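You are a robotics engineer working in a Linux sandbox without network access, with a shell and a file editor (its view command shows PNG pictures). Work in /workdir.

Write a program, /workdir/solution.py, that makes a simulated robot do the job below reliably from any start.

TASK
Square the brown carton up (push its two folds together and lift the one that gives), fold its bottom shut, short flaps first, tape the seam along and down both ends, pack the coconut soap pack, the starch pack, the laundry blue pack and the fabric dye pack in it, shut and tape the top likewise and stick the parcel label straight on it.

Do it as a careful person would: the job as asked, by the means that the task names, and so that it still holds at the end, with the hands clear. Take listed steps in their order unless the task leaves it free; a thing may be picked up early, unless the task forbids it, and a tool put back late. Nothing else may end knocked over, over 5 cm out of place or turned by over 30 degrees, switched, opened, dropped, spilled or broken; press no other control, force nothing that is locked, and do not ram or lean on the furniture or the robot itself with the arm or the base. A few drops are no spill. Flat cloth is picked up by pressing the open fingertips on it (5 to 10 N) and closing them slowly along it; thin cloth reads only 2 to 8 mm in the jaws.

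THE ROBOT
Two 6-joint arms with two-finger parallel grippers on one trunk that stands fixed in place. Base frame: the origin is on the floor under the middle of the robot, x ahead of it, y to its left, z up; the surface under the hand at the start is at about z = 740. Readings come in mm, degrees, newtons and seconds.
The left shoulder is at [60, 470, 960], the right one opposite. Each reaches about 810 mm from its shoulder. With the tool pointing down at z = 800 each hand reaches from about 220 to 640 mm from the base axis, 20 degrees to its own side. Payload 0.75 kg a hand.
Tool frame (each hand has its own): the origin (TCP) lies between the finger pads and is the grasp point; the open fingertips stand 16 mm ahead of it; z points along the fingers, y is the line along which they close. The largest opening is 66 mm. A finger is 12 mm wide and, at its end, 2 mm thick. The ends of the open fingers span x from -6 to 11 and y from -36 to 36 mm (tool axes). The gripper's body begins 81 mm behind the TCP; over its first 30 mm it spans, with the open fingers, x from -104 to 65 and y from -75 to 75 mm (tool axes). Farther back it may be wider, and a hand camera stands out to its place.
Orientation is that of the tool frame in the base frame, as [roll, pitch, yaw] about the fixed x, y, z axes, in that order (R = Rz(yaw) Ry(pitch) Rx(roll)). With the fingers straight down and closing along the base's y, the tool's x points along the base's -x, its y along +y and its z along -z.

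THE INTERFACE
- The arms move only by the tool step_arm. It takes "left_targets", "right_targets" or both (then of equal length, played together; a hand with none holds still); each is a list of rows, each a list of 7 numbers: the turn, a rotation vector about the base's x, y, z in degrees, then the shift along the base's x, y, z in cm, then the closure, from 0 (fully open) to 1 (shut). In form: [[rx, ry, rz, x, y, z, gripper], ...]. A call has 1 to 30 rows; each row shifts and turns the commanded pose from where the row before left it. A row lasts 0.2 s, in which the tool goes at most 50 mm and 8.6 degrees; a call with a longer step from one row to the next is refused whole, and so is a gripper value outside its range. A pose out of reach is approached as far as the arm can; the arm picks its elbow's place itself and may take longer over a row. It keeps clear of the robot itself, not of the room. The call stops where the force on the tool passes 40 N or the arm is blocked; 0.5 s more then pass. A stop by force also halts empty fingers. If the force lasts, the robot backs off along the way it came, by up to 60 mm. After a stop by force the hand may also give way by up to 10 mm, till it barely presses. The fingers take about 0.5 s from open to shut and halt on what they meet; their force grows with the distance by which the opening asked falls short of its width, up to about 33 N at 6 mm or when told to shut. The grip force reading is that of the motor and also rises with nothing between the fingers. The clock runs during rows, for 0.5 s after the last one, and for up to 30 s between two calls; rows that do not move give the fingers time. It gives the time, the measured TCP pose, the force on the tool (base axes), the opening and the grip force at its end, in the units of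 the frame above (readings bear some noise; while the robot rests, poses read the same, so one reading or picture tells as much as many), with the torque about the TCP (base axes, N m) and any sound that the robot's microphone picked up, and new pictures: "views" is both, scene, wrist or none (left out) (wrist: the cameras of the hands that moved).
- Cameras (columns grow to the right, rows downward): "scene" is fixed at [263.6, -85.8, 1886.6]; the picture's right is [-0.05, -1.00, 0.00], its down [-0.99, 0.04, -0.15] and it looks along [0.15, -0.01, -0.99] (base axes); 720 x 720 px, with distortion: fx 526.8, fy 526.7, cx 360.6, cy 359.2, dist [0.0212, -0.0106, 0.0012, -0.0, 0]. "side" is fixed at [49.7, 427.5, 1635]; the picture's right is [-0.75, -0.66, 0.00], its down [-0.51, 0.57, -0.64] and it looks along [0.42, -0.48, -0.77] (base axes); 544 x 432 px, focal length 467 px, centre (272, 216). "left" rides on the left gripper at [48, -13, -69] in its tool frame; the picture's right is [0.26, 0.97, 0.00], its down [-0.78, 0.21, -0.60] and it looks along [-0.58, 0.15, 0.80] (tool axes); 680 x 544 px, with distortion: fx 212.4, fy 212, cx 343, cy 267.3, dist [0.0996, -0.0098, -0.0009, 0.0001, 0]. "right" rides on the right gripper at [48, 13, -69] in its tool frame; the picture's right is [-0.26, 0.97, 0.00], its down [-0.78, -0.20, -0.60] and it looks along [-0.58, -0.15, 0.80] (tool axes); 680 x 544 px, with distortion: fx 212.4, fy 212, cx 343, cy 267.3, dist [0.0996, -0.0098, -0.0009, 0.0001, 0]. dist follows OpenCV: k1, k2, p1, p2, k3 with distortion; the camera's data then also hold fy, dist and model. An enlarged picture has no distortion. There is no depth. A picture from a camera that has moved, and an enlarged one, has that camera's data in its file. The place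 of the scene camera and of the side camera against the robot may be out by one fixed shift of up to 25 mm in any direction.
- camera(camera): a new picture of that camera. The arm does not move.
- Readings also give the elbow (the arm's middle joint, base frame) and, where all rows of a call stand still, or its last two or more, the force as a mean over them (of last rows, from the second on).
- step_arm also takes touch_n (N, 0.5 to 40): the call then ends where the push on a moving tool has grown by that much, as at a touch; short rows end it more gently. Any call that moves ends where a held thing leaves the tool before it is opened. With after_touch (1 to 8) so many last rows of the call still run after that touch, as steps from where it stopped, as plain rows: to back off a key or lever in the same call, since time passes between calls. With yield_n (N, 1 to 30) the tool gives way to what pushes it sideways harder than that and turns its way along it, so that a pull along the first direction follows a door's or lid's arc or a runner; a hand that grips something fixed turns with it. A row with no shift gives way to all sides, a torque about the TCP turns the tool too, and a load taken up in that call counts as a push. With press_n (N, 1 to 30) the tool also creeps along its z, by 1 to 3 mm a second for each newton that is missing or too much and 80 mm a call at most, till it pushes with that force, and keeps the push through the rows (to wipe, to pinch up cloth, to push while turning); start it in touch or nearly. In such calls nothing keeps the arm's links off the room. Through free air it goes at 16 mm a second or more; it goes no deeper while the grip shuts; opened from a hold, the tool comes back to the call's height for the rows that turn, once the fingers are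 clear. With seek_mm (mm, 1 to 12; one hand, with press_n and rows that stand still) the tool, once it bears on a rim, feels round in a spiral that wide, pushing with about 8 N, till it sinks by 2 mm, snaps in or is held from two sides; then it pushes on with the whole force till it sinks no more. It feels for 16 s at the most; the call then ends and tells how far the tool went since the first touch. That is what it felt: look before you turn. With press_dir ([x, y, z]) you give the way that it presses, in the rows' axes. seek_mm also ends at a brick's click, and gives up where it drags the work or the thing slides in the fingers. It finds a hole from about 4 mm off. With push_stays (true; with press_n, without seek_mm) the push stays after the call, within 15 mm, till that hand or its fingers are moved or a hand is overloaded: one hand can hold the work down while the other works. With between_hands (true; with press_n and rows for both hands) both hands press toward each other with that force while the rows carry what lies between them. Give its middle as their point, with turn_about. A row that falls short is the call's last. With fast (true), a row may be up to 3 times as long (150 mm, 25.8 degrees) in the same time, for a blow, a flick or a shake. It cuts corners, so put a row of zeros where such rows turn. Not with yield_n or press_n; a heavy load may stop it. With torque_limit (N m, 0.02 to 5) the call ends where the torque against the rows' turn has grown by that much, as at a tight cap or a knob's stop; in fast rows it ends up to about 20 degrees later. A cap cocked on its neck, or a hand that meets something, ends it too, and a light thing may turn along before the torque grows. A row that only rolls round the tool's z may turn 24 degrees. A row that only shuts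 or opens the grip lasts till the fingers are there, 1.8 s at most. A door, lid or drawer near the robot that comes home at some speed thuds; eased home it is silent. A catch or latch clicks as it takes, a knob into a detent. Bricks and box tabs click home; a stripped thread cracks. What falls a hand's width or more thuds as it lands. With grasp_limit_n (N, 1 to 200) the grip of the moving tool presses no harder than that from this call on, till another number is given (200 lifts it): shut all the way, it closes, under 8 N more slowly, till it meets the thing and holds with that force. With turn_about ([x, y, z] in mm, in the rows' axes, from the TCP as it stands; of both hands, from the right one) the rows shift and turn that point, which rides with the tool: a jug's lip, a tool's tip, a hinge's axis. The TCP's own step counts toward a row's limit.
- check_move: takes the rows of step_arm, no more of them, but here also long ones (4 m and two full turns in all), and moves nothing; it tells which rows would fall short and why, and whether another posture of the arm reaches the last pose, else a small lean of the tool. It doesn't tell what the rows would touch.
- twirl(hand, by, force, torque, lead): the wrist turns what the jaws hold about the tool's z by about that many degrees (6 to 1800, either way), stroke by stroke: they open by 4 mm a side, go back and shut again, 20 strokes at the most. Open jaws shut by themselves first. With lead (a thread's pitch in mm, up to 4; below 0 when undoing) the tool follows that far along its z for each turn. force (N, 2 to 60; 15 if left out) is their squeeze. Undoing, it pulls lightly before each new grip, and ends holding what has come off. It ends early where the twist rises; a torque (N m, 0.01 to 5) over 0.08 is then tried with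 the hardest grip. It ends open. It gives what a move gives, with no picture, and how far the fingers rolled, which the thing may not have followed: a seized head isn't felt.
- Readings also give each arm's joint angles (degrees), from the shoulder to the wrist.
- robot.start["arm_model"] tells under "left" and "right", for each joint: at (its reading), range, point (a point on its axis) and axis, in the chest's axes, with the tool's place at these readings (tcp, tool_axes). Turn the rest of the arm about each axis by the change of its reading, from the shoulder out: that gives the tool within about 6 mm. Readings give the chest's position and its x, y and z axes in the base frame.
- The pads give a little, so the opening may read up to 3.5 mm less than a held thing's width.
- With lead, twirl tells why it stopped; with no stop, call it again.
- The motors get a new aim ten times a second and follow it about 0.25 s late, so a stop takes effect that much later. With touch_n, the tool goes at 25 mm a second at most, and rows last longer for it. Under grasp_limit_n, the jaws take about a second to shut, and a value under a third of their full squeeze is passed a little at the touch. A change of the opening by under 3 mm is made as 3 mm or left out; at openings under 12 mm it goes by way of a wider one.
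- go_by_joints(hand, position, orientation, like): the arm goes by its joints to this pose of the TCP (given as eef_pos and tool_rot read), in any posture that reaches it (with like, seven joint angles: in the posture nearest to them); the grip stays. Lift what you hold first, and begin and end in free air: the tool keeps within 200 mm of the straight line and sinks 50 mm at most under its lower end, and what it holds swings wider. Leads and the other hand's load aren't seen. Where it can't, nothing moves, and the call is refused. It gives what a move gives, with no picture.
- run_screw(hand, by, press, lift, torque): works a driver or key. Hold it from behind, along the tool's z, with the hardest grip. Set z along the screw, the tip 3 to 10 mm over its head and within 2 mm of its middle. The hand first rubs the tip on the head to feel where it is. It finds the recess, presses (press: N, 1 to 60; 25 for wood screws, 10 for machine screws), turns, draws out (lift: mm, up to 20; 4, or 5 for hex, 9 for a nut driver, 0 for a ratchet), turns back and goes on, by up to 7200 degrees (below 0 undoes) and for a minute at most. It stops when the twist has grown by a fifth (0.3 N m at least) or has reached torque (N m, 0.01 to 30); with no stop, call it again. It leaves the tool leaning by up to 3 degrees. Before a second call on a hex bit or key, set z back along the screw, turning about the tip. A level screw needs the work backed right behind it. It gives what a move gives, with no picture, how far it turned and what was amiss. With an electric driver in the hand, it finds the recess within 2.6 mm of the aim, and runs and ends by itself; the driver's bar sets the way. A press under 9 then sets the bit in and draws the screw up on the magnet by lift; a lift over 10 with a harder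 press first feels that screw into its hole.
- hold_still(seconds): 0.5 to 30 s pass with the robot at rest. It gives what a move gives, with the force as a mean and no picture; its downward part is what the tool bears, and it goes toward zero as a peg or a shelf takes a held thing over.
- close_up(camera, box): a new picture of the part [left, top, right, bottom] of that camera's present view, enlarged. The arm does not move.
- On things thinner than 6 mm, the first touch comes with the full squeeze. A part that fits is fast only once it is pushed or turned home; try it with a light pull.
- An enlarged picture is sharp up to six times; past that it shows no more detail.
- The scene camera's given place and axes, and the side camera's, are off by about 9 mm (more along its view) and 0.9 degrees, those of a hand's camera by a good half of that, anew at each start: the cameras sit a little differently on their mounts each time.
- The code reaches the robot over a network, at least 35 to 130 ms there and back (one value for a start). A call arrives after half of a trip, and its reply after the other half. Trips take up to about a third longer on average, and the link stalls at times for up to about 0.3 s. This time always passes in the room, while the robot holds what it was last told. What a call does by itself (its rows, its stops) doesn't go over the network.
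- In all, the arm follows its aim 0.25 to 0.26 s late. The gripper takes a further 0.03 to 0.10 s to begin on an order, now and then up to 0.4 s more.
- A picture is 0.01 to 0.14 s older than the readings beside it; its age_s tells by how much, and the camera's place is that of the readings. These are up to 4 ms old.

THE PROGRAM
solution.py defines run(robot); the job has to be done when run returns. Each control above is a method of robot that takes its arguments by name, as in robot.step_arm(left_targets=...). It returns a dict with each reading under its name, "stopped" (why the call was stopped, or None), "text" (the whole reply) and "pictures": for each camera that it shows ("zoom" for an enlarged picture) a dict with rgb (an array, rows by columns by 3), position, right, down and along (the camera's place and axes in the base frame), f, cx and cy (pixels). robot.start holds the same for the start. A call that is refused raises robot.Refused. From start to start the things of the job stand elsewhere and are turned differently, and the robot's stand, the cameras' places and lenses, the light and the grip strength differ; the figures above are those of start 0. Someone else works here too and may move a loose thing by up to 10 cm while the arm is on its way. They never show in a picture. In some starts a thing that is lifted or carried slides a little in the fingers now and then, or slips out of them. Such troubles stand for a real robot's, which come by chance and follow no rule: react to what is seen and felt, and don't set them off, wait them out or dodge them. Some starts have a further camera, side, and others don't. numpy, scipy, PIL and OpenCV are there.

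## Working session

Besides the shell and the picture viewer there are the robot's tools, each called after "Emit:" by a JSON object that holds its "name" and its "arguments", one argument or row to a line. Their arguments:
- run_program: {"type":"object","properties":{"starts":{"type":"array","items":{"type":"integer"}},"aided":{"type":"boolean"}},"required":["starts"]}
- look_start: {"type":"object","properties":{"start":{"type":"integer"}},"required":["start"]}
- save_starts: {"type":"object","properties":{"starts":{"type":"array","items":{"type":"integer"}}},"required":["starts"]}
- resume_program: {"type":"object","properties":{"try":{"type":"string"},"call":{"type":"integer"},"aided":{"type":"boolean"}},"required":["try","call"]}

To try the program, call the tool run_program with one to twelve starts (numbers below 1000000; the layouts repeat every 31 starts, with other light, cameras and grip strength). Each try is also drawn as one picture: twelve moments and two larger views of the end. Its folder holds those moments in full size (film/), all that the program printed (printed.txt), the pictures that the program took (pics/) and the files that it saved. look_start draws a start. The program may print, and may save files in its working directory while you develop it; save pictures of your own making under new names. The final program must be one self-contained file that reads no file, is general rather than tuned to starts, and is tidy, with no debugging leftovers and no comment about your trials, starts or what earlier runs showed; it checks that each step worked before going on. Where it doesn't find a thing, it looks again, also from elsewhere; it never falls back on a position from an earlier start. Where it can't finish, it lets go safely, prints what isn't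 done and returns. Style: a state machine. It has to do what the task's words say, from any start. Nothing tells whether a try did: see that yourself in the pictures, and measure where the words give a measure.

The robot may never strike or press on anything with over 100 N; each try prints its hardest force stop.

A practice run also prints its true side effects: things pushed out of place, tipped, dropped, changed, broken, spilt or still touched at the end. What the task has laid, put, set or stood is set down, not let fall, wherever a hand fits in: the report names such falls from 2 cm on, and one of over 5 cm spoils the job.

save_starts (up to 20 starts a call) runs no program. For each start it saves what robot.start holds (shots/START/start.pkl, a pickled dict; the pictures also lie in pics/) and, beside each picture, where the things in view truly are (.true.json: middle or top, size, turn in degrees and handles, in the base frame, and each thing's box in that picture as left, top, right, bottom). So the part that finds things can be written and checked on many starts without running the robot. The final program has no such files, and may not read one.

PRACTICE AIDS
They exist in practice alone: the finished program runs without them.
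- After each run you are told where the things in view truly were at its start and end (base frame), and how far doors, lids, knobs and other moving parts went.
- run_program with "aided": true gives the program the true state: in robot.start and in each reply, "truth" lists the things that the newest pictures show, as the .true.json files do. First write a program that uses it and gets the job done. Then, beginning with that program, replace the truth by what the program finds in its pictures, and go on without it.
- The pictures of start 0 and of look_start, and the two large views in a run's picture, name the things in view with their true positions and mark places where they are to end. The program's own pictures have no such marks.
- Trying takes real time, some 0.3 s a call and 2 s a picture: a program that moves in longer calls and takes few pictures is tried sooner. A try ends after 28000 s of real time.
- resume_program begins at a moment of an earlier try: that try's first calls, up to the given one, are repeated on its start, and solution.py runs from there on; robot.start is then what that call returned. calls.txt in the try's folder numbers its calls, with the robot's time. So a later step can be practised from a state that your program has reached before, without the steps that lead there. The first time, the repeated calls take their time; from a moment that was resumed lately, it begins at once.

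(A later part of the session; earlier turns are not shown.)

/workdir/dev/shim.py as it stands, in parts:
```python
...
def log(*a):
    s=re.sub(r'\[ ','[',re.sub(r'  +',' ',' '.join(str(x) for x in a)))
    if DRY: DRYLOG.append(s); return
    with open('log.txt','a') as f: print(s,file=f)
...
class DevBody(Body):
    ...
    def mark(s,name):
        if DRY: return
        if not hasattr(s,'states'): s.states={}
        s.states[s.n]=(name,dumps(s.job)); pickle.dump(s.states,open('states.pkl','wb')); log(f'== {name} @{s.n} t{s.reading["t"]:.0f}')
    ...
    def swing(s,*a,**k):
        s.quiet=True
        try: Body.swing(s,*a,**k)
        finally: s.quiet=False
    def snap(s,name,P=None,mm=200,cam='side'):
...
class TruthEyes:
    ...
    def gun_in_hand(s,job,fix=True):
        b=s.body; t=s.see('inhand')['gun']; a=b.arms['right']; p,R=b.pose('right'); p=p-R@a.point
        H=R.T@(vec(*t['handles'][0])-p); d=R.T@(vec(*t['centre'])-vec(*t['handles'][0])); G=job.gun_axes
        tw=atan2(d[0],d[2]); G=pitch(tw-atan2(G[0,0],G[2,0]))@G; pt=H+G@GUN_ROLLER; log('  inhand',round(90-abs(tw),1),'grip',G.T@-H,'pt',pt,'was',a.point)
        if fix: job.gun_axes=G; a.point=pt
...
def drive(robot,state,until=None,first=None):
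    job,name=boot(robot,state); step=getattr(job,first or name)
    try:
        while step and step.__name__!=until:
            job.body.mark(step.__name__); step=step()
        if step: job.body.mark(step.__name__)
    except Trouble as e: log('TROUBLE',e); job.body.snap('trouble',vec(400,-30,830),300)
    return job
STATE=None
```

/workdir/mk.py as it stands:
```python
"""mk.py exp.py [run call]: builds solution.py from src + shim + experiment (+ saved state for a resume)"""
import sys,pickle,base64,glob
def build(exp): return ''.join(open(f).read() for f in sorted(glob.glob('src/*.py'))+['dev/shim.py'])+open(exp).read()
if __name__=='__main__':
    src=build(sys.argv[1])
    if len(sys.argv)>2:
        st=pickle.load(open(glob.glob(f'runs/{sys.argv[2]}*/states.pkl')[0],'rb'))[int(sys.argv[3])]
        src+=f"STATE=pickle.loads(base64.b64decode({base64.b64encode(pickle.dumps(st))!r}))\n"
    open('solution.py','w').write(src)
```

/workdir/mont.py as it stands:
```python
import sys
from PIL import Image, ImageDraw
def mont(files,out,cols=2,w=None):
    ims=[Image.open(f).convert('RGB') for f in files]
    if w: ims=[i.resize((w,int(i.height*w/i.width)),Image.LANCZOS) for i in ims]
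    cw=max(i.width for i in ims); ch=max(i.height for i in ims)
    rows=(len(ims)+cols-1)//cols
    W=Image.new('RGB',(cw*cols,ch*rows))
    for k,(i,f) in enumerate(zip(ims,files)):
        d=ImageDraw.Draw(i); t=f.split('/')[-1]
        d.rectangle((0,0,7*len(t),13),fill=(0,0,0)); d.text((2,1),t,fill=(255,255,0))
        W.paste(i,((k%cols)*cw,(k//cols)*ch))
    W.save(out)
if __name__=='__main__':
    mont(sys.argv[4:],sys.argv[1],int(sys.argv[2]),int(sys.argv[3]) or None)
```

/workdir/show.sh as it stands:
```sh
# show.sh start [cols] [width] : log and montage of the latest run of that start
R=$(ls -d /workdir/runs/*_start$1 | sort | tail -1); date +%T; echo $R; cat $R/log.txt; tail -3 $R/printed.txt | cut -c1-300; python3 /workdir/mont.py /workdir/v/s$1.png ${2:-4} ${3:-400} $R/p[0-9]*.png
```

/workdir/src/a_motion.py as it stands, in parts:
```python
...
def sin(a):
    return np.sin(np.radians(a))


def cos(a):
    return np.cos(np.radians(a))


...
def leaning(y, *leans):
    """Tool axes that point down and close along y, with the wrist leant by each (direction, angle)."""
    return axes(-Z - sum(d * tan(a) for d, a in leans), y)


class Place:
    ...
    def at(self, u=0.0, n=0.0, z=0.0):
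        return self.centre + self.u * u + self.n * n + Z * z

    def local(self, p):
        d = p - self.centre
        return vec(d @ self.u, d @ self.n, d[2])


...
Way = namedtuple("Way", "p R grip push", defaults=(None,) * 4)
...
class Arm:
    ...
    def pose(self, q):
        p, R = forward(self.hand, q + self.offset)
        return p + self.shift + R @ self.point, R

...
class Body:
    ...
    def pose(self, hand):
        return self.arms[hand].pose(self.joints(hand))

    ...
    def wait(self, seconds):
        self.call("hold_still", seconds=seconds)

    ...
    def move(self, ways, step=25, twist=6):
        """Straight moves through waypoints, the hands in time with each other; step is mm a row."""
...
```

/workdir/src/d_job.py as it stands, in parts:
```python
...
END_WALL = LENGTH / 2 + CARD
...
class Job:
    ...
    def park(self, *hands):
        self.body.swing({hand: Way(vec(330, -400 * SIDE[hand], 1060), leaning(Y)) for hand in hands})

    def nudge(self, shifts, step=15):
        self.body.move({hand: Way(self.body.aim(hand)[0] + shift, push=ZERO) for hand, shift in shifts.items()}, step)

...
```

View /workdir/v/s4.png

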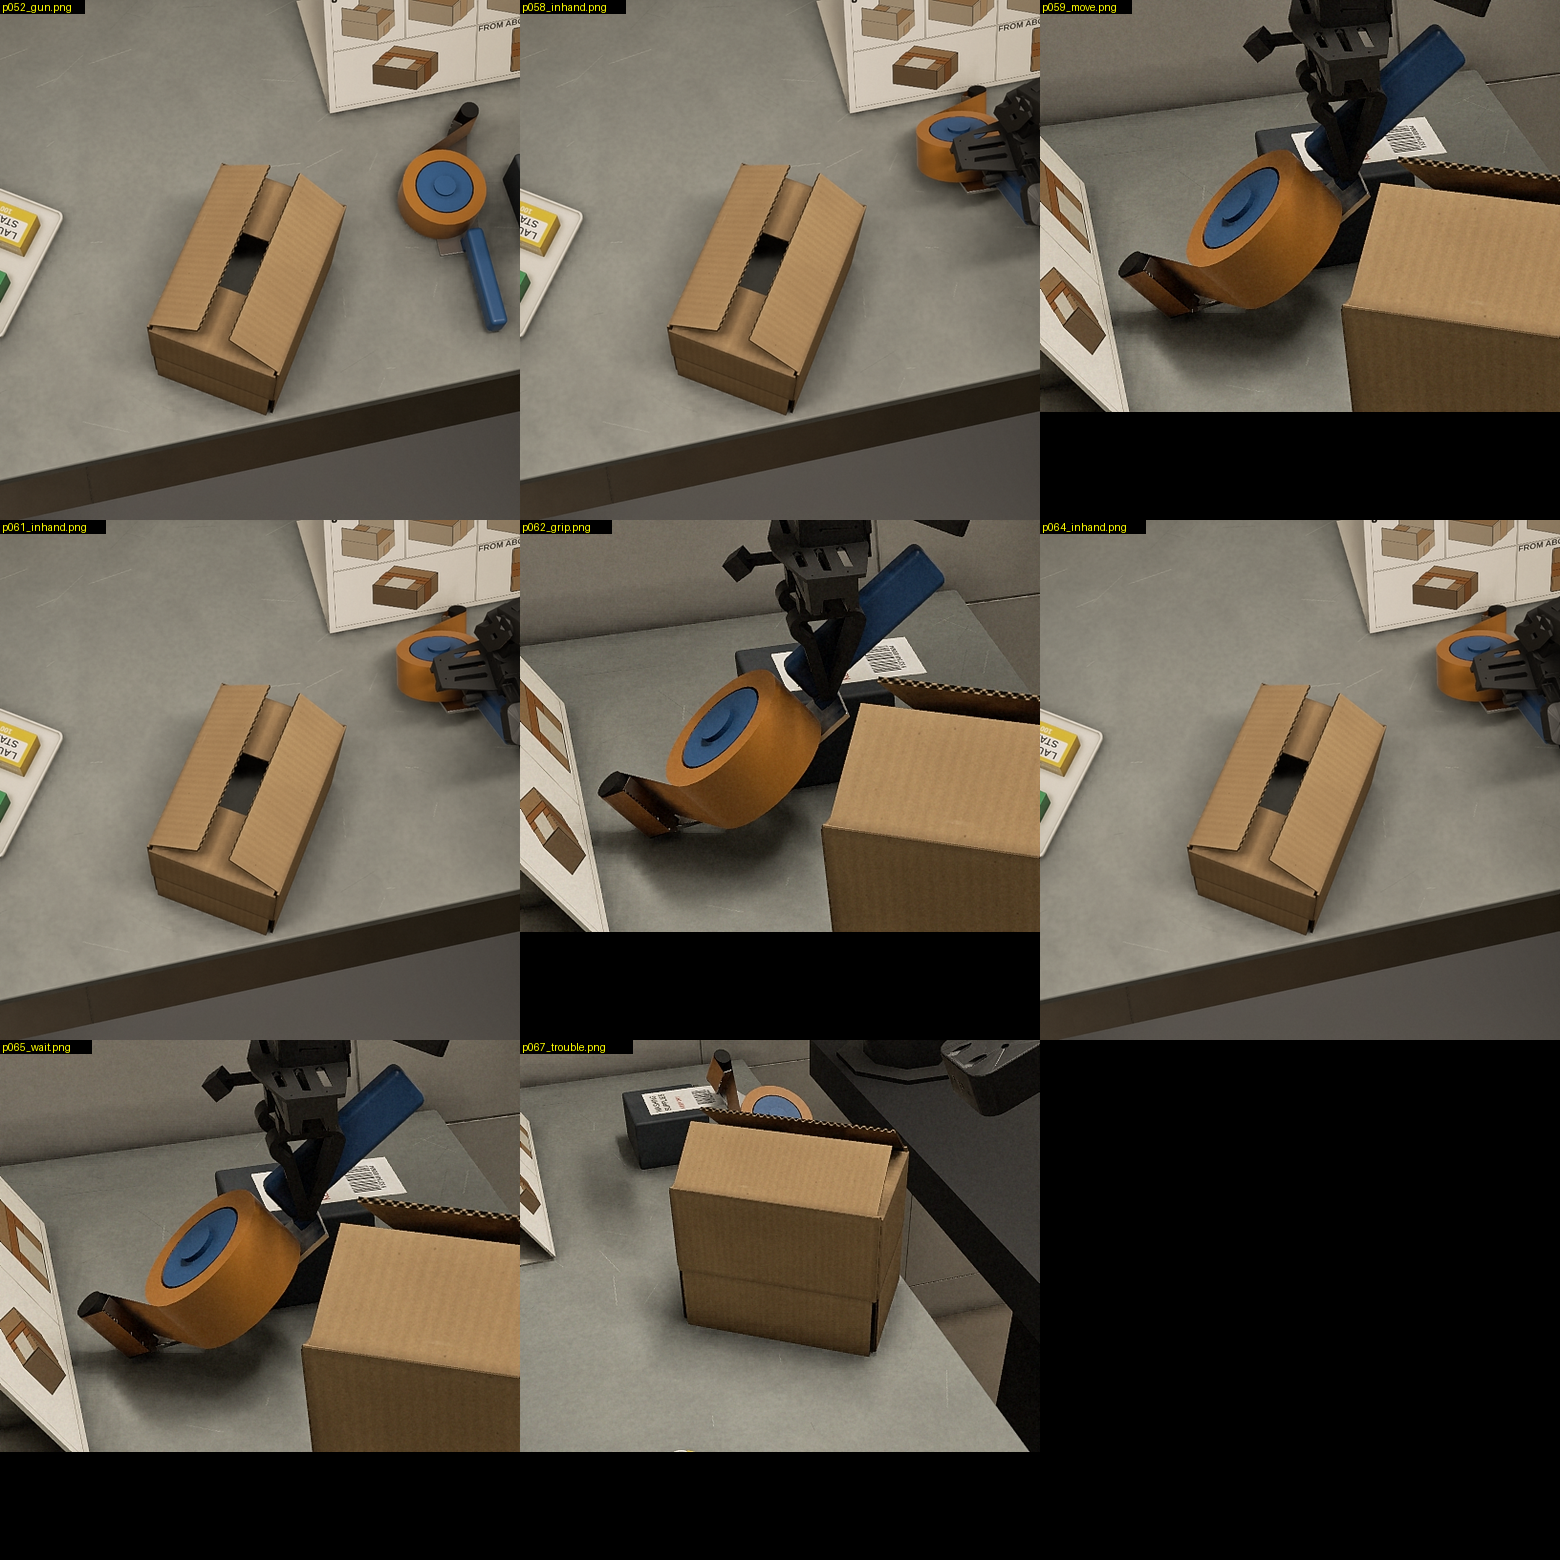

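```bash
cd /workdir; ls runs/035_start4/film runs/034_start4/film; cat runs/035_start4/calls.txt | tail -4; python3 mont.py v/a.png 3 520 $(ls runs/035_start4/film/* | tail -4) $(ls runs/034_start4/film/* | tail -2)
```

```text
runs/034_start4/film:
00_0s.png
01_12s.png
02_25s.png
03_39s.png
04_54s.png
05_70s.png
06_77s.png
07_91s.png
08_104s.png
09_122s.png
10_138s.png
11_145s.png

runs/035_start4/film:
00_0s.png
01_12s.png
02_25s.png
03_39s.png
04_54s.png
05_70s.png
06_77s.png
07_91s.png
08_104s.png
09_122s.png
10_138s.png
11_149s.png
64 145.7 s close_up
65 146.1 s close_up
66 149.2 s step_arm
67 149.3 s close_up
```

View /workdir/v/a.png

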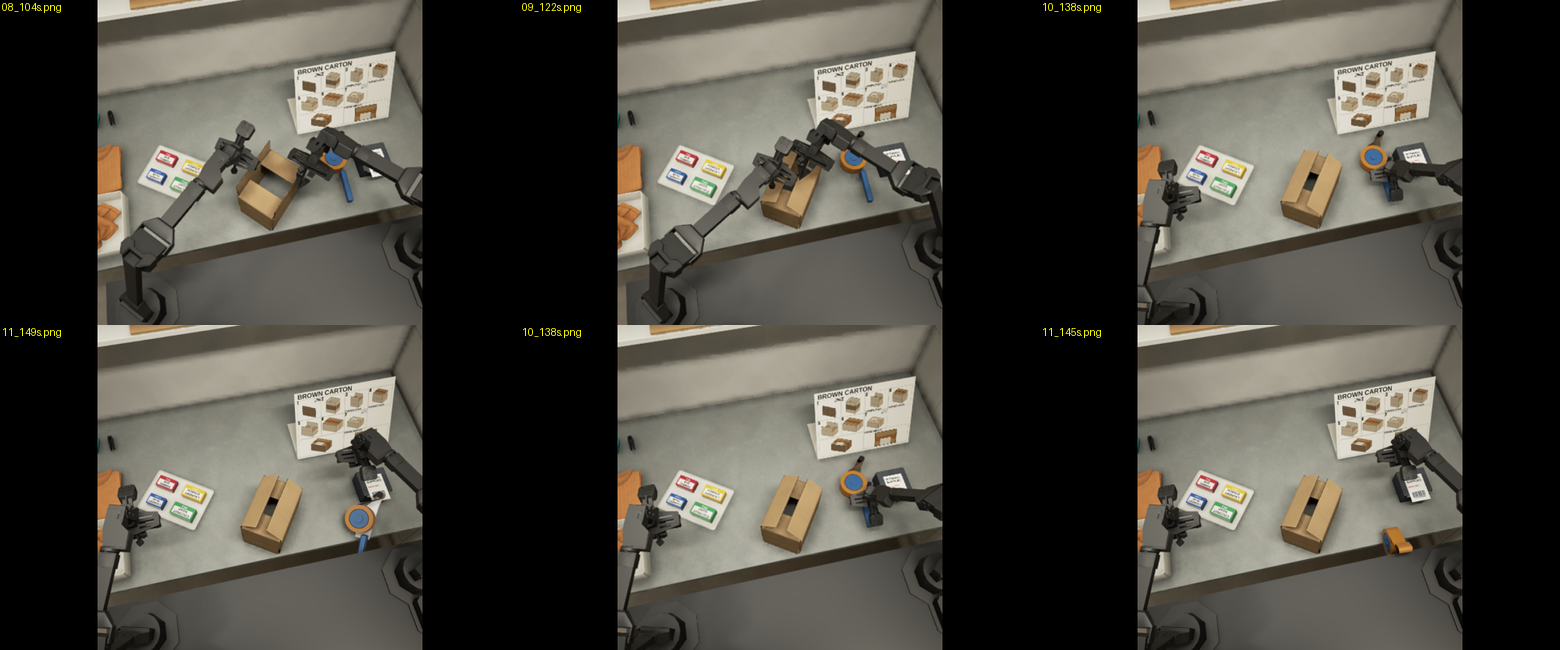

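```bash
cd /workdir
python3 mont.py v/a.png 2 700 runs/034_start15/p*trouble.png runs/034_start15/p*inhand.png; grep -A3 "== tape" runs/034_start15/log.txt | cut -c1-100; tail -9 runs/034_start15/calls.txt
```

```text
== tape @65 t150
 T bB91 bW90 fB91 lB95 lW90 rB95 ([341, -119, 866], -35.0, 90)
 inhand 38.9 grip [53.4 0. -10. ] pt [147.6 33. 106.2] was [152.2 33. 95.6]
#68 r p[505 -137 851] e[1 -3 -8] F[20 7 -4] g22
64 147.3 s step_arm
65 149.7 s step_arm
66 154.1 s step_arm
67 154.2 s close_up
68 156.8 s step_arm
69 157.6 s step_arm
70 161.8 s step_arm
71 167.2 s step_arm
72 167.2 s close_up
```

View /workdir/v/a.png

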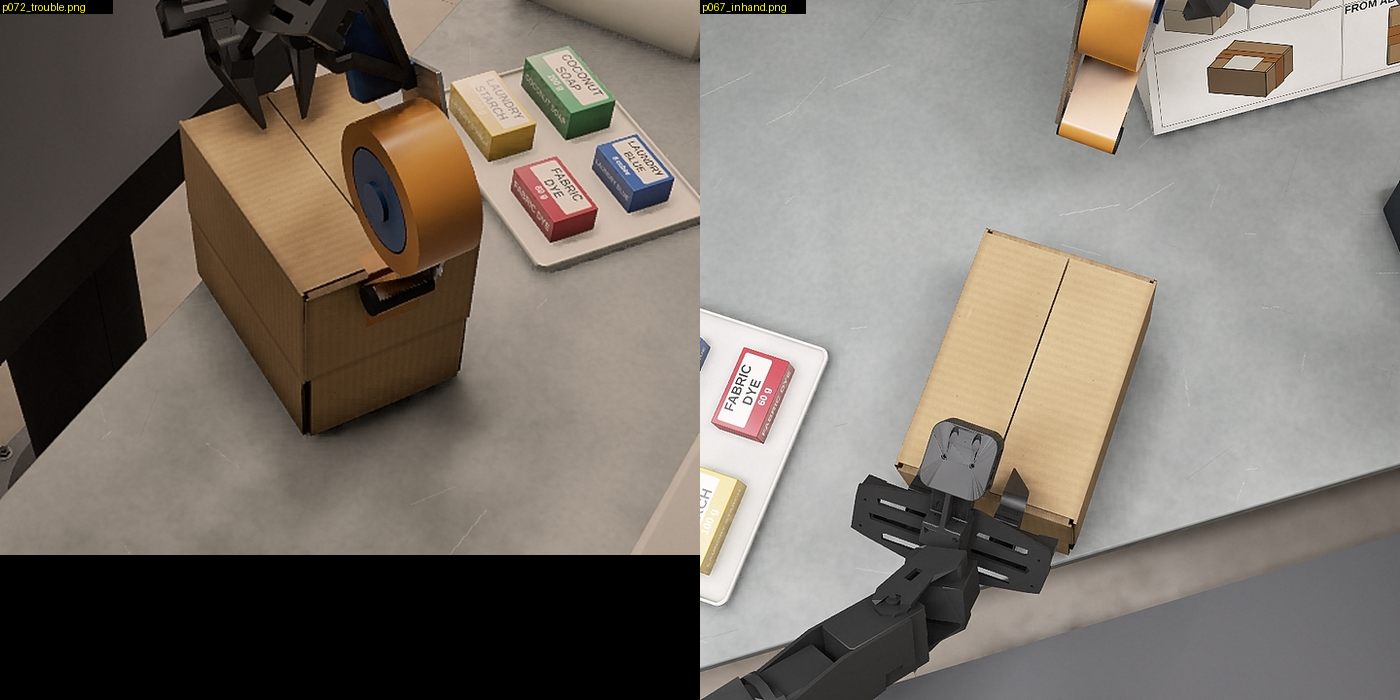

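```bash
cd /workdir; cat > dev/x2.py <<'E'
class DevJob(Job):
    deepest=150
    def cut(s):
        b,K,r=s.body,s.carton,s.roller; wall=END_WALL+12
        P=K.at(-110,0,150)
        b.snap('end',K.at(0,0,170),190,cam='scene')
        b.move({'right':[r(-wall-2,17,20),r(-wall-3,0,40)]},6); b.snap('edge',P,130)
        b.move({'right':[r(-wall,-12,46,K.u*7),r(-wall,-66,46,K.u*7)]},6); b.snap('down',P,130); b.snap('down',cam='right'); b.mark('cut2')
        for t in (38,30,22):
            b.move({'right':r(-wall,-66,t,K.u*7)},4,3); b.snap(f't{t}',P,130)
        b.move({'right':r(-wall-20,-70,22)},4,3); b.snap('off',P,130)
def run(robot): drive(robot,STATE)
E
python3 mk.py dev/x2.py 034_start0 71
```

```text
(no output)
```

Emit:
{"name": "resume_program", "arguments": {
  "try": "034_start0",
  "call": 71,
  "aided": true
}}

```text
start 0: the program ran to its end; ended at 190 s after 14 calls; force stops 0; side effects: tape gun is still touched; carton back bottom is still touched; picture: runs/036_start0/film.png
truly, at the start (base frame, mm): brown carton middle [407.0, -59.0, 742.0], turned -99.0 degrees; coconut soap pack middle [347.0, 238.0, 762.0], turned 37.0 degrees; brown carton inside top [363.0, -53.0, 818.0], turned -99.0 degrees; starch pack middle [400.0, 168.0, 761.0], turned 37.0 degrees; laundry blue pack middle [449.0, 315.0, 759.0], turned 37.0 degrees; fabric dye pack middle [502.0, 245.0, 758.0], turned 37.0 degrees; parcel label middle [483.0, -575.0, 815.0], turned -115.0 degrees; goods tray middle [425.0, 241.0, 745.0], turned -53.0 degrees; brown carton back bottom flap middle [296.0, -194.0, 751.0], turned to 0.0 degrees (shut 90.0, open 0.0); brown carton back wall middle [384.0, -208.0, 751.0], turned to 178.0 degrees (shut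 90.0, open 0.0); brown carton front bottom flap middle [319.0, -46.0, 742.0], turned to 0.0 degrees (shut 90.0, open 0.0); brown carton left bottom flap middle [328.0, -12.0, 748.0], turned to 0.0 degrees (shut 90.0, open 0.0); brown carton left wall middle [412.0, -25.0, 748.0], turned to 2.0 degrees (shut 90.0, open 0.0); brown carton back top flap middle [472.0, -221.0, 751.0], turned to 0.0 degrees (shut 90.0, open 0.0); brown carton front top flap middle [495.0, -73.0, 742.0], turned to 0.0 degrees (shut 90.0, open 0.0); brown carton left top flap middle [496.0, -38.0, 748.0], turned to 0.0 degrees (shut 90.0, open 0.0)
truly, at the end (base frame, mm): brown carton middle [338.0, -131.0, 866.0], turned -35.0 degrees; coconut soap pack middle [347.0, 238.0, 762.0], turned 37.0 degrees; brown carton inside top [382.0, -68.0, 911.0], turned -35.0 degrees; starch pack middle [394.0, 146.0, 761.0], turned 36.0 degrees; laundry blue pack middle [449.0, 315.0, 759.0], turned 37.0 degrees; fabric dye pack middle [502.0, 245.0, 758.0], turned 37.0 degrees; parcel label middle [483.0, -575.0, 815.0], turned -115.0 degrees; brown carton back bottom flap middle [402.0, -35.0, 917.0], turned to 90.4 degrees (shut 90.0, open 0.0); blue tape gun middle [265.0, 26.0, 1042.0], turned -46.0 degrees; brown carton left bottom flap middle [320.0, -24.0, 903.0], turned to 105.0 degrees (shut 90.0, open 0.0); brown carton back wall middle [424.0, -4.0, 866.0], turned to 89.3 degrees (shut 90.0, open 0.0); brown carton left wall middle [289.0, -4.0, 866.0], turned to 90.7 degrees (shut 90.0, open 0.0); brown carton front bottom flap middle [360.0, -100.0, 917.0], turned to 90.4 degrees (shut 90.0, open 0.0); brown carton right bottom flap middle [441.0, -110.0, 912.0], turned to 91.7 degrees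 (shut 90.0, open 0.0); brown carton back top flap middle [425.0, -3.0, 777.0], turned to -2.0 degrees (shut 90.0, open 0.0); brown carton left top flap middle [289.0, -4.0, 781.0], turned to -0.0 degrees (shut 90.0, open 0.0)
truly, parts that move: brown carton back bottom flap turns from 90 (shut) to 0 (open) degrees: 0 at the start, -7.6 to 90.5 on the way, 90.4 at the end; brown carton back wall turns from 90 (shut) to 0 (open) degrees: 178 at the start, 45 to 178 on the way, 89.3 at the end; brown carton front bottom flap turns from 90 (shut) to 0 (open) degrees: 0 at the start, -1.5 to 90.5 on the way, 90.4 at the end; brown carton left bottom flap turns from 90 (shut) to 0 (open) degrees: 0 at the start, 0 to 149.4 on the way, 105 at the end; brown carton left wall turns from 90 (shut) to 0 (open) degrees: 2 at the start, 2 to 135 on the way, 90.7 at the end; brown carton back top flap turns from 90 (shut) to 0 (open) degrees: 0 at the start, -2.1 to 0.7 on the way, -2 at the end; brown carton front top flap turns from 90 (shut) to 0 (open) degrees: 0 at the start, 0 to 4.3 on the way, 4.3 at the end; brown carton left top flap turns from 90 (shut) to 0 (open) degrees: 0 at the start, 0 to 0 on the way, -0 at the end
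```

```bash
cd /workdir; sh show.sh 0 4 480 | cut -c1-200
```

```text
19:34:05
/workdir/runs/036_start0
== cut @71 t178
 T bB90 bW89 fB90 lB93 lW91 rB92 ([339, -130, 866], -35.0, 90)
#73 r p[279 15 923] e[-1 1 4] F[1 -16 -10] g22
 T bB90 bW89 fB90 lB93 lW91 ([338, -130, 866], -35.0, 90)
#75 r p[294 32 914] e[12 19 61] F[-12 14 26] g23
 T bB90 bW89 fB90 lB93 lW91 ([339, -130, 866], -35.0, 90)
 T bB90 bW89 fB90 lB93 lW91 ([339, -130, 866], -35.0, 90)
== cut2 @77 t184
#78 r p[297 31 918] e[14 19 65] F[-10 19 24] g23
 T bB90 bW89 fB90 fT4 lB93 lW91 ([338, -131, 866], -35.0, 90)
 NOTE {'heard': 'snap, rip, snap'}
#80 r p[293 22 889] e[11 9 36] F[-7 16 12] g22
 T bB90 bW89 fB90 fT4 lB98 lW91 ([338, -131, 866], -35.0, 90)
#82 r p[291 24 892] e[9 11 39] F[-8 14 15] g22
 T bB90 bW89 fB90 fT4 lB101 lW91 ([338, -131, 866], -35.0, 90)
#84 r p[285 31 886] e[18 7 37] F[0 -8 10] g23
 T bB90 bW89 fB90 fT4 lB105 lW91 ([338, -131, 866], -35.0, 90)
```

View /workdir/v/s0.png

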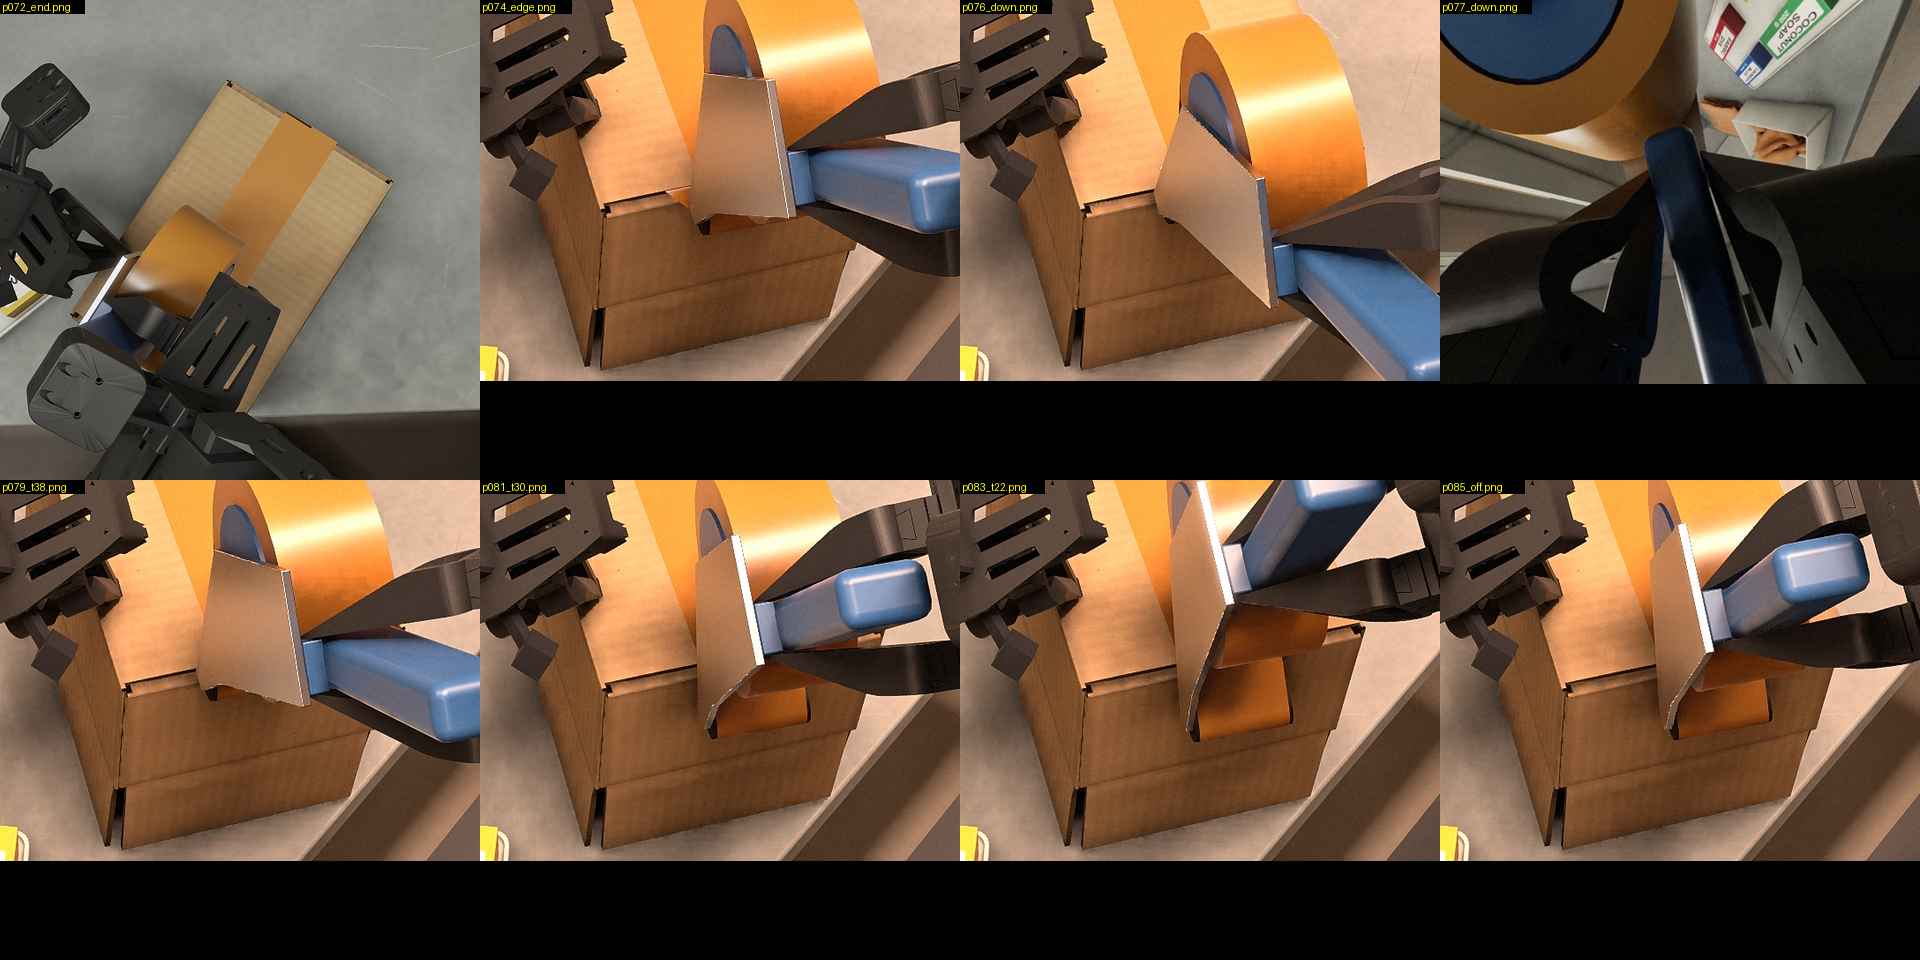

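```bash
cd /workdir
cat > dev/x2.py <<'E'
class DevJob(Job):
    deepest=150
    def cut(s):
        b,K,r=s.body,s.carton,s.roller; wall=END_WALL+12
        P=K.at(-110,0,150)
        b.move({'right':[r(-wall-6,17,20),r(-wall-12,0,40),r(-wall-12,-30,48)]},6); s.eyes.gun_in_hand(s,False)
        b.move({'right':[r(-wall-10,-68,50)]},6); b.snap('down',P,130); b.mark('cut2')
        b.move({'right':[r(-wall,-68,50,K.u*6)]},3); b.snap('press',P,130); b.sounds=[]
        for t in range(46,20,-3):
            b.move({'right':r(-wall-max(0,25*cos(t)-10*sin(t)-12),-68,t,K.u*6)},4,3)
            if 'snap' in b.sounds: break
        log('tilt',t)
        b.move({'right':r(-wall-35,-68,t+5)},6,3); b.snap('off',P,130)
        b.move({'right':r(-wall-45,60,10)},14); b.swing({'right':r(wall+70,80,-8)}); b.snap('off',P,100)
        s.nudge({'left':Z*60}); s.park('left'); b.snap('off',K.at(0,0,150),170,cam='scene'); b.snap('off',P,70)
        b.swing({'left':Way(K.at(-230,0,150),leaning(K.n,(-K.u,45)))}); b.snap('off',cam='left')
def run(robot): drive(robot,STATE)
E
python3 mk.py dev/x2.py 034_start0 71
```

```text
(no output)
```

Emit:
{"name": "resume_program", "arguments": {
  "try": "034_start0",
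  "call": 71,
  "aided": true
}}

```text
start 0: the program ran to its end; ended at 197 s after 19 calls; force stops 0; side effects: tape gun is still touched; carton back bottom is still touched; picture: runs/037_start0/film.png
truly, at the start (base frame, mm): brown carton middle [407.0, -59.0, 742.0], turned -99.0 degrees; coconut soap pack middle [347.0, 238.0, 762.0], turned 37.0 degrees; brown carton inside top [363.0, -53.0, 818.0], turned -99.0 degrees; starch pack middle [400.0, 168.0, 761.0], turned 37.0 degrees; laundry blue pack middle [449.0, 315.0, 759.0], turned 37.0 degrees; fabric dye pack middle [502.0, 245.0, 758.0], turned 37.0 degrees; parcel label middle [483.0, -575.0, 815.0], turned -115.0 degrees; goods tray middle [425.0, 241.0, 745.0], turned -53.0 degrees; brown carton back bottom flap middle [296.0, -194.0, 751.0], turned to 0.0 degrees (shut 90.0, open 0.0); brown carton back wall middle [384.0, -208.0, 751.0], turned to 178.0 degrees (shut 90.0, open 0.0); brown carton front bottom flap middle [319.0, -46.0, 742.0], turned to 0.0 degrees (shut 90.0, open 0.0); brown carton left bottom flap middle [328.0, -12.0, 748.0], turned to 0.0 degrees (shut 90.0, open 0.0); brown carton left wall middle [412.0, -25.0, 748.0], turned to 2.0 degrees (shut 90.0, open 0.0); brown carton back top flap middle [472.0, -221.0, 751.0], turned to 0.0 degrees (shut 90.0, open 0.0); brown carton front top flap middle [495.0, -73.0, 742.0], turned to 0.0 degrees (shut 90.0, open 0.0); brown carton left top flap middle [496.0, -38.0, 748.0], turned to 0.0 degrees (shut 90.0, open 0.0)
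truly, at the end (base frame, mm): brown carton middle [338.0, -131.0, 866.0], turned -35.0 degrees; coconut soap pack middle [347.0, 238.0, 762.0], turned 37.0 degrees; brown carton inside top [382.0, -68.0, 911.0], turned -35.0 degrees; starch pack middle [394.0, 146.0, 761.0], turned 36.0 degrees; laundry blue pack middle [449.0, 315.0, 759.0], turned 37.0 degrees; fabric dye pack middle [502.0, 245.0, 758.0], turned 37.0 degrees; parcel label middle [483.0, -575.0, 815.0], turned -115.0 degrees; brown carton back bottom flap middle [403.0, -35.0, 917.0], turned to 90.4 degrees (shut 90.0, open 0.0); blue tape gun middle [266.0, 21.0, 1128.0], turned -32.0 degrees; brown carton left bottom flap middle [321.0, -25.0, 912.0], turned to 91.5 degrees (shut 90.0, open 0.0); brown carton back wall middle [424.0, -3.0, 866.0], turned to 89.3 degrees (shut 90.0, open 0.0); brown carton left wall middle [290.0, -3.0, 866.0], turned to 90.7 degrees (shut 90.0, open 0.0); brown carton front bottom flap middle [360.0, -99.0, 917.0], turned to 90.4 degrees (shut 90.0, open 0.0); brown carton right bottom flap middle [442.0, -110.0, 912.0], turned to 91.0 degrees (shut 90.0, open 0.0); brown carton back top flap middle [425.0, -3.0, 778.0], turned to -1.8 degrees (shut 90.0, open 0.0); brown carton left top flap middle [290.0, -3.0, 781.0], turned to -0.0 degrees (shut 90.0, open 0.0)
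truly, parts that move: brown carton back bottom flap turns from 90 (shut) to 0 (open) degrees: 0 at the start, 0 to 90.5 on the way, 90.4 at the end; brown carton back wall turns from 90 (shut) to 0 (open) degrees: 178 at the start, 89.3 to 178 on the way, 89.3 at the end; brown carton front bottom flap turns from 90 (shut) to 0 (open) degrees: 0 at the start, 0 to 90.4 on the way, 90.4 at the end; brown carton left bottom flap turns from 90 (shut) to 0 (open) degrees: 0 at the start, 0 to 93.2 on the way, 91.5 at the end; brown carton left wall turns from 90 (shut) to 0 (open) degrees: 2 at the start, 2 to 90.7 on the way, 90.7 at the end; brown carton back top flap turns from 90 (shut) to 0 (open) degrees: 0 at the start, -1.8 to 0 on the way, -1.8 at the end; brown carton front top flap turns from 90 (shut) to 0 (open) degrees: 0 at the start, 0 to 0 on the way, 0 at the end; brown carton left top flap turns from 90 (shut) to 0 (open) degrees: 0 at the start, 0 to 0 on the way, -0 at the end
```

```bash
cd /workdir; rm runs/037*/p*inhand*; sh show.sh 0 4 480 | cut -c1-200
```

```text
19:36:44
/workdir/runs/037_start0
== cut @71 t178
#72 r p[272 17 891] e[-1 -3 2] F[2 -11 -5] g22
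 T bB90 bW89 fB90 lB93 lW91 rB92 ([338, -130, 866], -35.0, 90)
 inhand 43.0 grip [48.7 -0.4 -13. ] pt [145.1 32.6 117.6] was [143.1 33.4 117.3]
#74 r p[274 20 854] e[-1 1 3] F[0 0 -1] g22
 T bB90 bW89 fB90 lB93 lW91 rB92 ([338, -130, 866], -35.0, 90)
== cut2 @75 t183
#76 r p[285 12 851] e[2 -1 0] F[-6 22 -6] g22
 T bB90 bW89 fB90 lB93 lW91 rB92 ([338, -130, 866], -35.0, 90)
#78 r p[286 11 852] e[3 -1 1] F[-5 21 -5] g22
tilt 22
#87 r p[253 33 855] e[-2 0 4] F[0 -15 -6] g22
 T bB90 bW89 fB90 lB92 lW91 rB91 ([338, -131, 866], -35.0, 90)
#89 r p[245 37 981] e[-1 -2 2] F[1 1 -11] g22
TROUBLE the right arm can't reach [542. -176. 999.]
 T bB90 bW89 fB90 lB92 lW91 rB91 ([338, -131, 866], -35.0, 90)
```

View /workdir/v/s0.png

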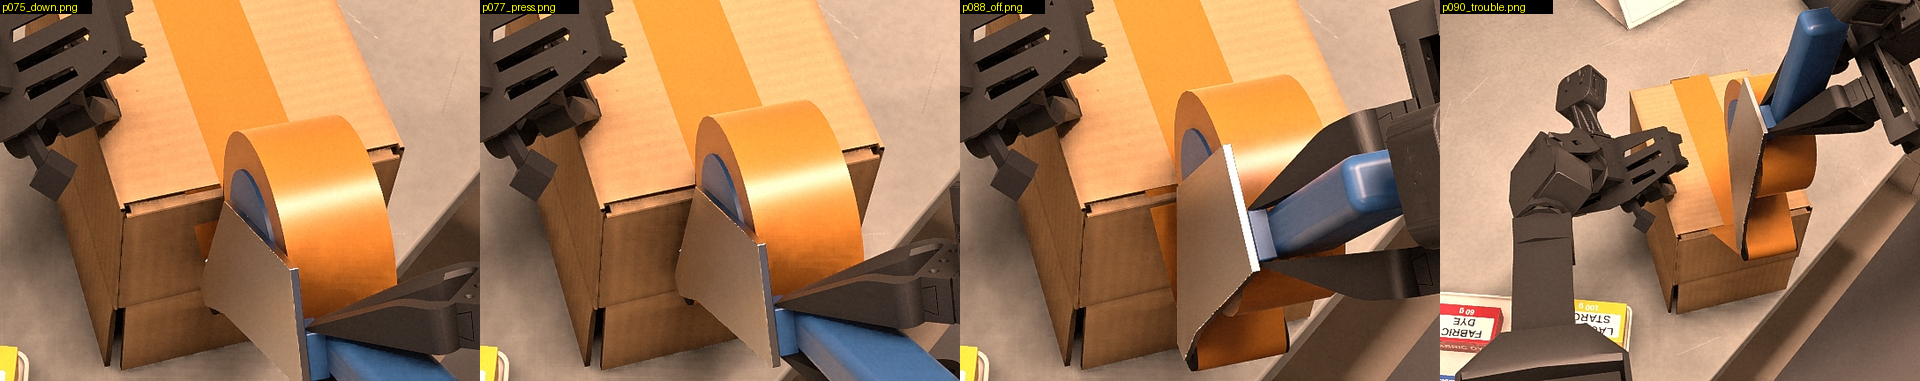

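```bash
cd /workdir; cat > dev/x2.py <<'E'
class DevJob(Job):
    deepest=150
    def cut(s):
        b,K,r=s.body,s.carton,s.roller; W=END_WALL
        P=K.at(-110,0,150); b.snap(None,P,130); log(list(b.truth)); log(b.truth['gun'])
        b.move({'right':[r(-W-20,14,10),r(-W-44,12,10)]},6); b.sounds=[]
        for o,z,t in ((44,-5,10),(43,-15,10),(42,-25,10),(40,-35,10),(38,-42,10),(36,-48,10),(32,-48,10),(28,-50,10),(32,-46,5),(34,-42,0),(34,-36,-5),(34,-30,-10),(44,-30,-10)):
            b.move({'right':r(-W-o,z,t)},6,3); log(o,z,t,K.local(b.pose('right')[0]))
            if 'snap' in b.sounds: break
        b.snap('cut',P,130); b.wait(1); b.mark('cut2')
        b.move({'right':[r(-W-80,-30,15),r(-W-80,60,10)]},14); b.snap('off',P,130); b.swing({'right':r(0,70,0)}); b.snap('off',P,100); log(list(b.truth))
        s.nudge({'left':Z*60}); s.park('left'); b.snap('off',K.at(0,0,150),170,cam='scene'); b.snap('off',P,70)
        b.swing({'left':Way(K.at(-150,60,190),leaning(K.u,(K.n,45)))}); b.snap('off',cam='left')
def run(robot): drive(robot,STATE)
E
python3 mk.py dev/x2.py 034_start0 71
```

```text
(no output)
```

Emit:
{"name": "resume_program", "arguments": {
  "try": "034_start0",
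  "call": 71,
  "aided": true
}}

```text
start 0: the program ran to its end; ended at 203 s after 20 calls; force stops 0; side effects: tape gun is still touched; picture: runs/038_start0/film.png
truly, at the start (base frame, mm): brown carton middle [407.0, -59.0, 742.0], turned -99.0 degrees; coconut soap pack middle [347.0, 238.0, 762.0], turned 37.0 degrees; brown carton inside top [363.0, -53.0, 818.0], turned -99.0 degrees; starch pack middle [400.0, 168.0, 761.0], turned 37.0 degrees; laundry blue pack middle [449.0, 315.0, 759.0], turned 37.0 degrees; fabric dye pack middle [502.0, 245.0, 758.0], turned 37.0 degrees; parcel label middle [483.0, -575.0, 815.0], turned -115.0 degrees; goods tray middle [425.0, 241.0, 745.0], turned -53.0 degrees; brown carton back bottom flap middle [296.0, -194.0, 751.0], turned to 0.0 degrees (shut 90.0, open 0.0); brown carton back wall middle [384.0, -208.0, 751.0], turned to 178.0 degrees (shut 90.0, open 0.0); brown carton front bottom flap middle [319.0, -46.0, 742.0], turned to 0.0 degrees (shut 90.0, open 0.0); brown carton left bottom flap middle [328.0, -12.0, 748.0], turned to 0.0 degrees (shut 90.0, open 0.0); brown carton left wall middle [412.0, -25.0, 748.0], turned to 2.0 degrees (shut 90.0, open 0.0); brown carton back top flap middle [472.0, -221.0, 751.0], turned to 0.0 degrees (shut 90.0, open 0.0); brown carton front top flap middle [495.0, -73.0, 742.0], turned to 0.0 degrees (shut 90.0, open 0.0); brown carton left top flap middle [496.0, -38.0, 748.0], turned to 0.0 degrees (shut 90.0, open 0.0)
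truly, at the end (base frame, mm): brown carton middle [341.0, -126.0, 866.0], turned -34.0 degrees; coconut soap pack middle [347.0, 238.0, 762.0], turned 37.0 degrees; brown carton inside top [384.0, -62.0, 911.0], turned -34.0 degrees; starch pack middle [394.0, 146.0, 761.0], turned 36.0 degrees; laundry blue pack middle [449.0, 315.0, 759.0], turned 37.0 degrees; fabric dye pack middle [502.0, 245.0, 758.0], turned 37.0 degrees; parcel label middle [483.0, -575.0, 815.0], turned -115.0 degrees; blue tape gun middle [425.0, -96.0, 1133.0], turned -6.0 degrees; brown carton left bottom flap middle [323.0, -20.0, 912.0], turned to 91.5 degrees (shut 90.0, open 0.0); brown carton left wall middle [291.0, 1.0, 866.0], turned to 90.7 degrees (shut 90.0, open 0.0); brown carton back bottom flap middle [404.0, -29.0, 917.0], turned to 90.4 degrees (shut 90.0, open 0.0); brown carton back wall middle [426.0, 2.0, 866.0], turned to 89.3 degrees (shut 90.0, open 0.0); brown carton left top flap middle [291.0, 1.0, 782.0], turned to -0.0 degrees (shut 90.0, open 0.0); brown carton front bottom flap middle [362.0, -94.0, 917.0], turned to 90.4 degrees (shut 90.0, open 0.0); brown carton back top flap middle [425.0, 2.0, 778.0], turned to 1.0 degrees (shut 90.0, open 0.0); brown carton front top flap middle [341.0, -125.0, 778.0], turned to 1.3 degrees (shut 90.0, open 0.0)
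truly, parts that move: brown carton back bottom flap turns from 90 (shut) to 0 (open) degrees: 0 at the start, 0 to 90.5 on the way, 90.4 at the end; brown carton back wall turns from 90 (shut) to 0 (open) degrees: 178 at the start, 89.3 to 178 on the way, 89.3 at the end; brown carton front bottom flap turns from 90 (shut) to 0 (open) degrees: 0 at the start, 0 to 90.4 on the way, 90.4 at the end; brown carton left bottom flap turns from 90 (shut) to 0 (open) degrees: 0 at the start, 0 to 93.2 on the way, 91.5 at the end; brown carton left wall turns from 90 (shut) to 0 (open) degrees: 2 at the start, 2 to 90.7 on the way, 90.7 at the end; brown carton back top flap turns from 90 (shut) to 0 (open) degrees: 0 at the start, -1.7 to 1 on the way, 1 at the end; brown carton front top flap turns from 90 (shut) to 0 (open) degrees: 0 at the start, 0 to 1.3 on the way, 1.3 at the end; brown carton left top flap turns from 90 (shut) to 0 (open) degrees: 0 at the start, 0 to 0 on the way, -0 at the end
```

```bash
cd /workdir; sh show.sh 0 3 560 | cut -c1-400 | grep -v "^ T"
```

```text
19:39:23
/workdir/runs/038_start0
== cut @71 t178
['c', 'coconut soap pack', 'c inside', 'starch pack', 'laundry blue pack', 'fabric dye pack', 'parcel label', 'c back bottom flap', 'gun', 'c left bottom flap', 'c back wall', 'c left wall', 'c front bottom flap', 'c right bottom flap', 'c back top flap', 'c left top flap']
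{'name': 'blue tape gun', 'centre': [326.0, -18.0, 1079.0], 'size': [307.0, 125.0, 58.0], 'yaw': -36.0, 'tilt': 90, 'foot_top_z': [916.0, 1242.0], 'handles': [[297.0, 3.0, 1167.0]]}
#73 r p[257 31 937] e[1 0 6] F[-1 -7 -6] g22
#74 r p[256 32 918] e[-1 1 4] F[0 3 1] g22
44 -5 10 [-158.4 0.1 178.3]
#75 r p[256 31 906] e[-2 0 2] F[0 2 0] g22
43 -15 10 [-157.8 -0.8 166.4]
#76 r p[259 29 895] e[0 -1 1] F[0 3 1] g22
42 -25 10 [-154.5 -0.6 155. ]
#77 r p[262 28 887] e[2 -1 3] F[0 2 2] g22
40 -35 10 [-151.5 0.1 146.6]
#78 r p[262 29 881] e[1 1 4] F[-1 1 1] g22
38 -42 10 [-151.4 0.9 140.5]
 NOTE {'heard': 'snap'}
#79 r p[265 27 875] e[1 0 4] F[0 2 2] g22
36 -48 10 [-148.8 1.1 134.6]
== cut2 @81 t188
#82 r p[229 51 979] e[1 -1 0] F[-2 -13 -13] g22
['c', 'coconut soap pack', 'c inside', 'starch pack', 'laundry blue pack', 'fabric dye pack', 'parcel label', 'c back bottom flap', 'gun', 'c left bottom flap', 'c back wall', 'c left wall', 'c front bottom flap', 'c right bottom flap', 'c back top flap', 'c left top flap']
#86 l p[380 15 980] e[2 0 -2] F[1 0 -6] g0
```

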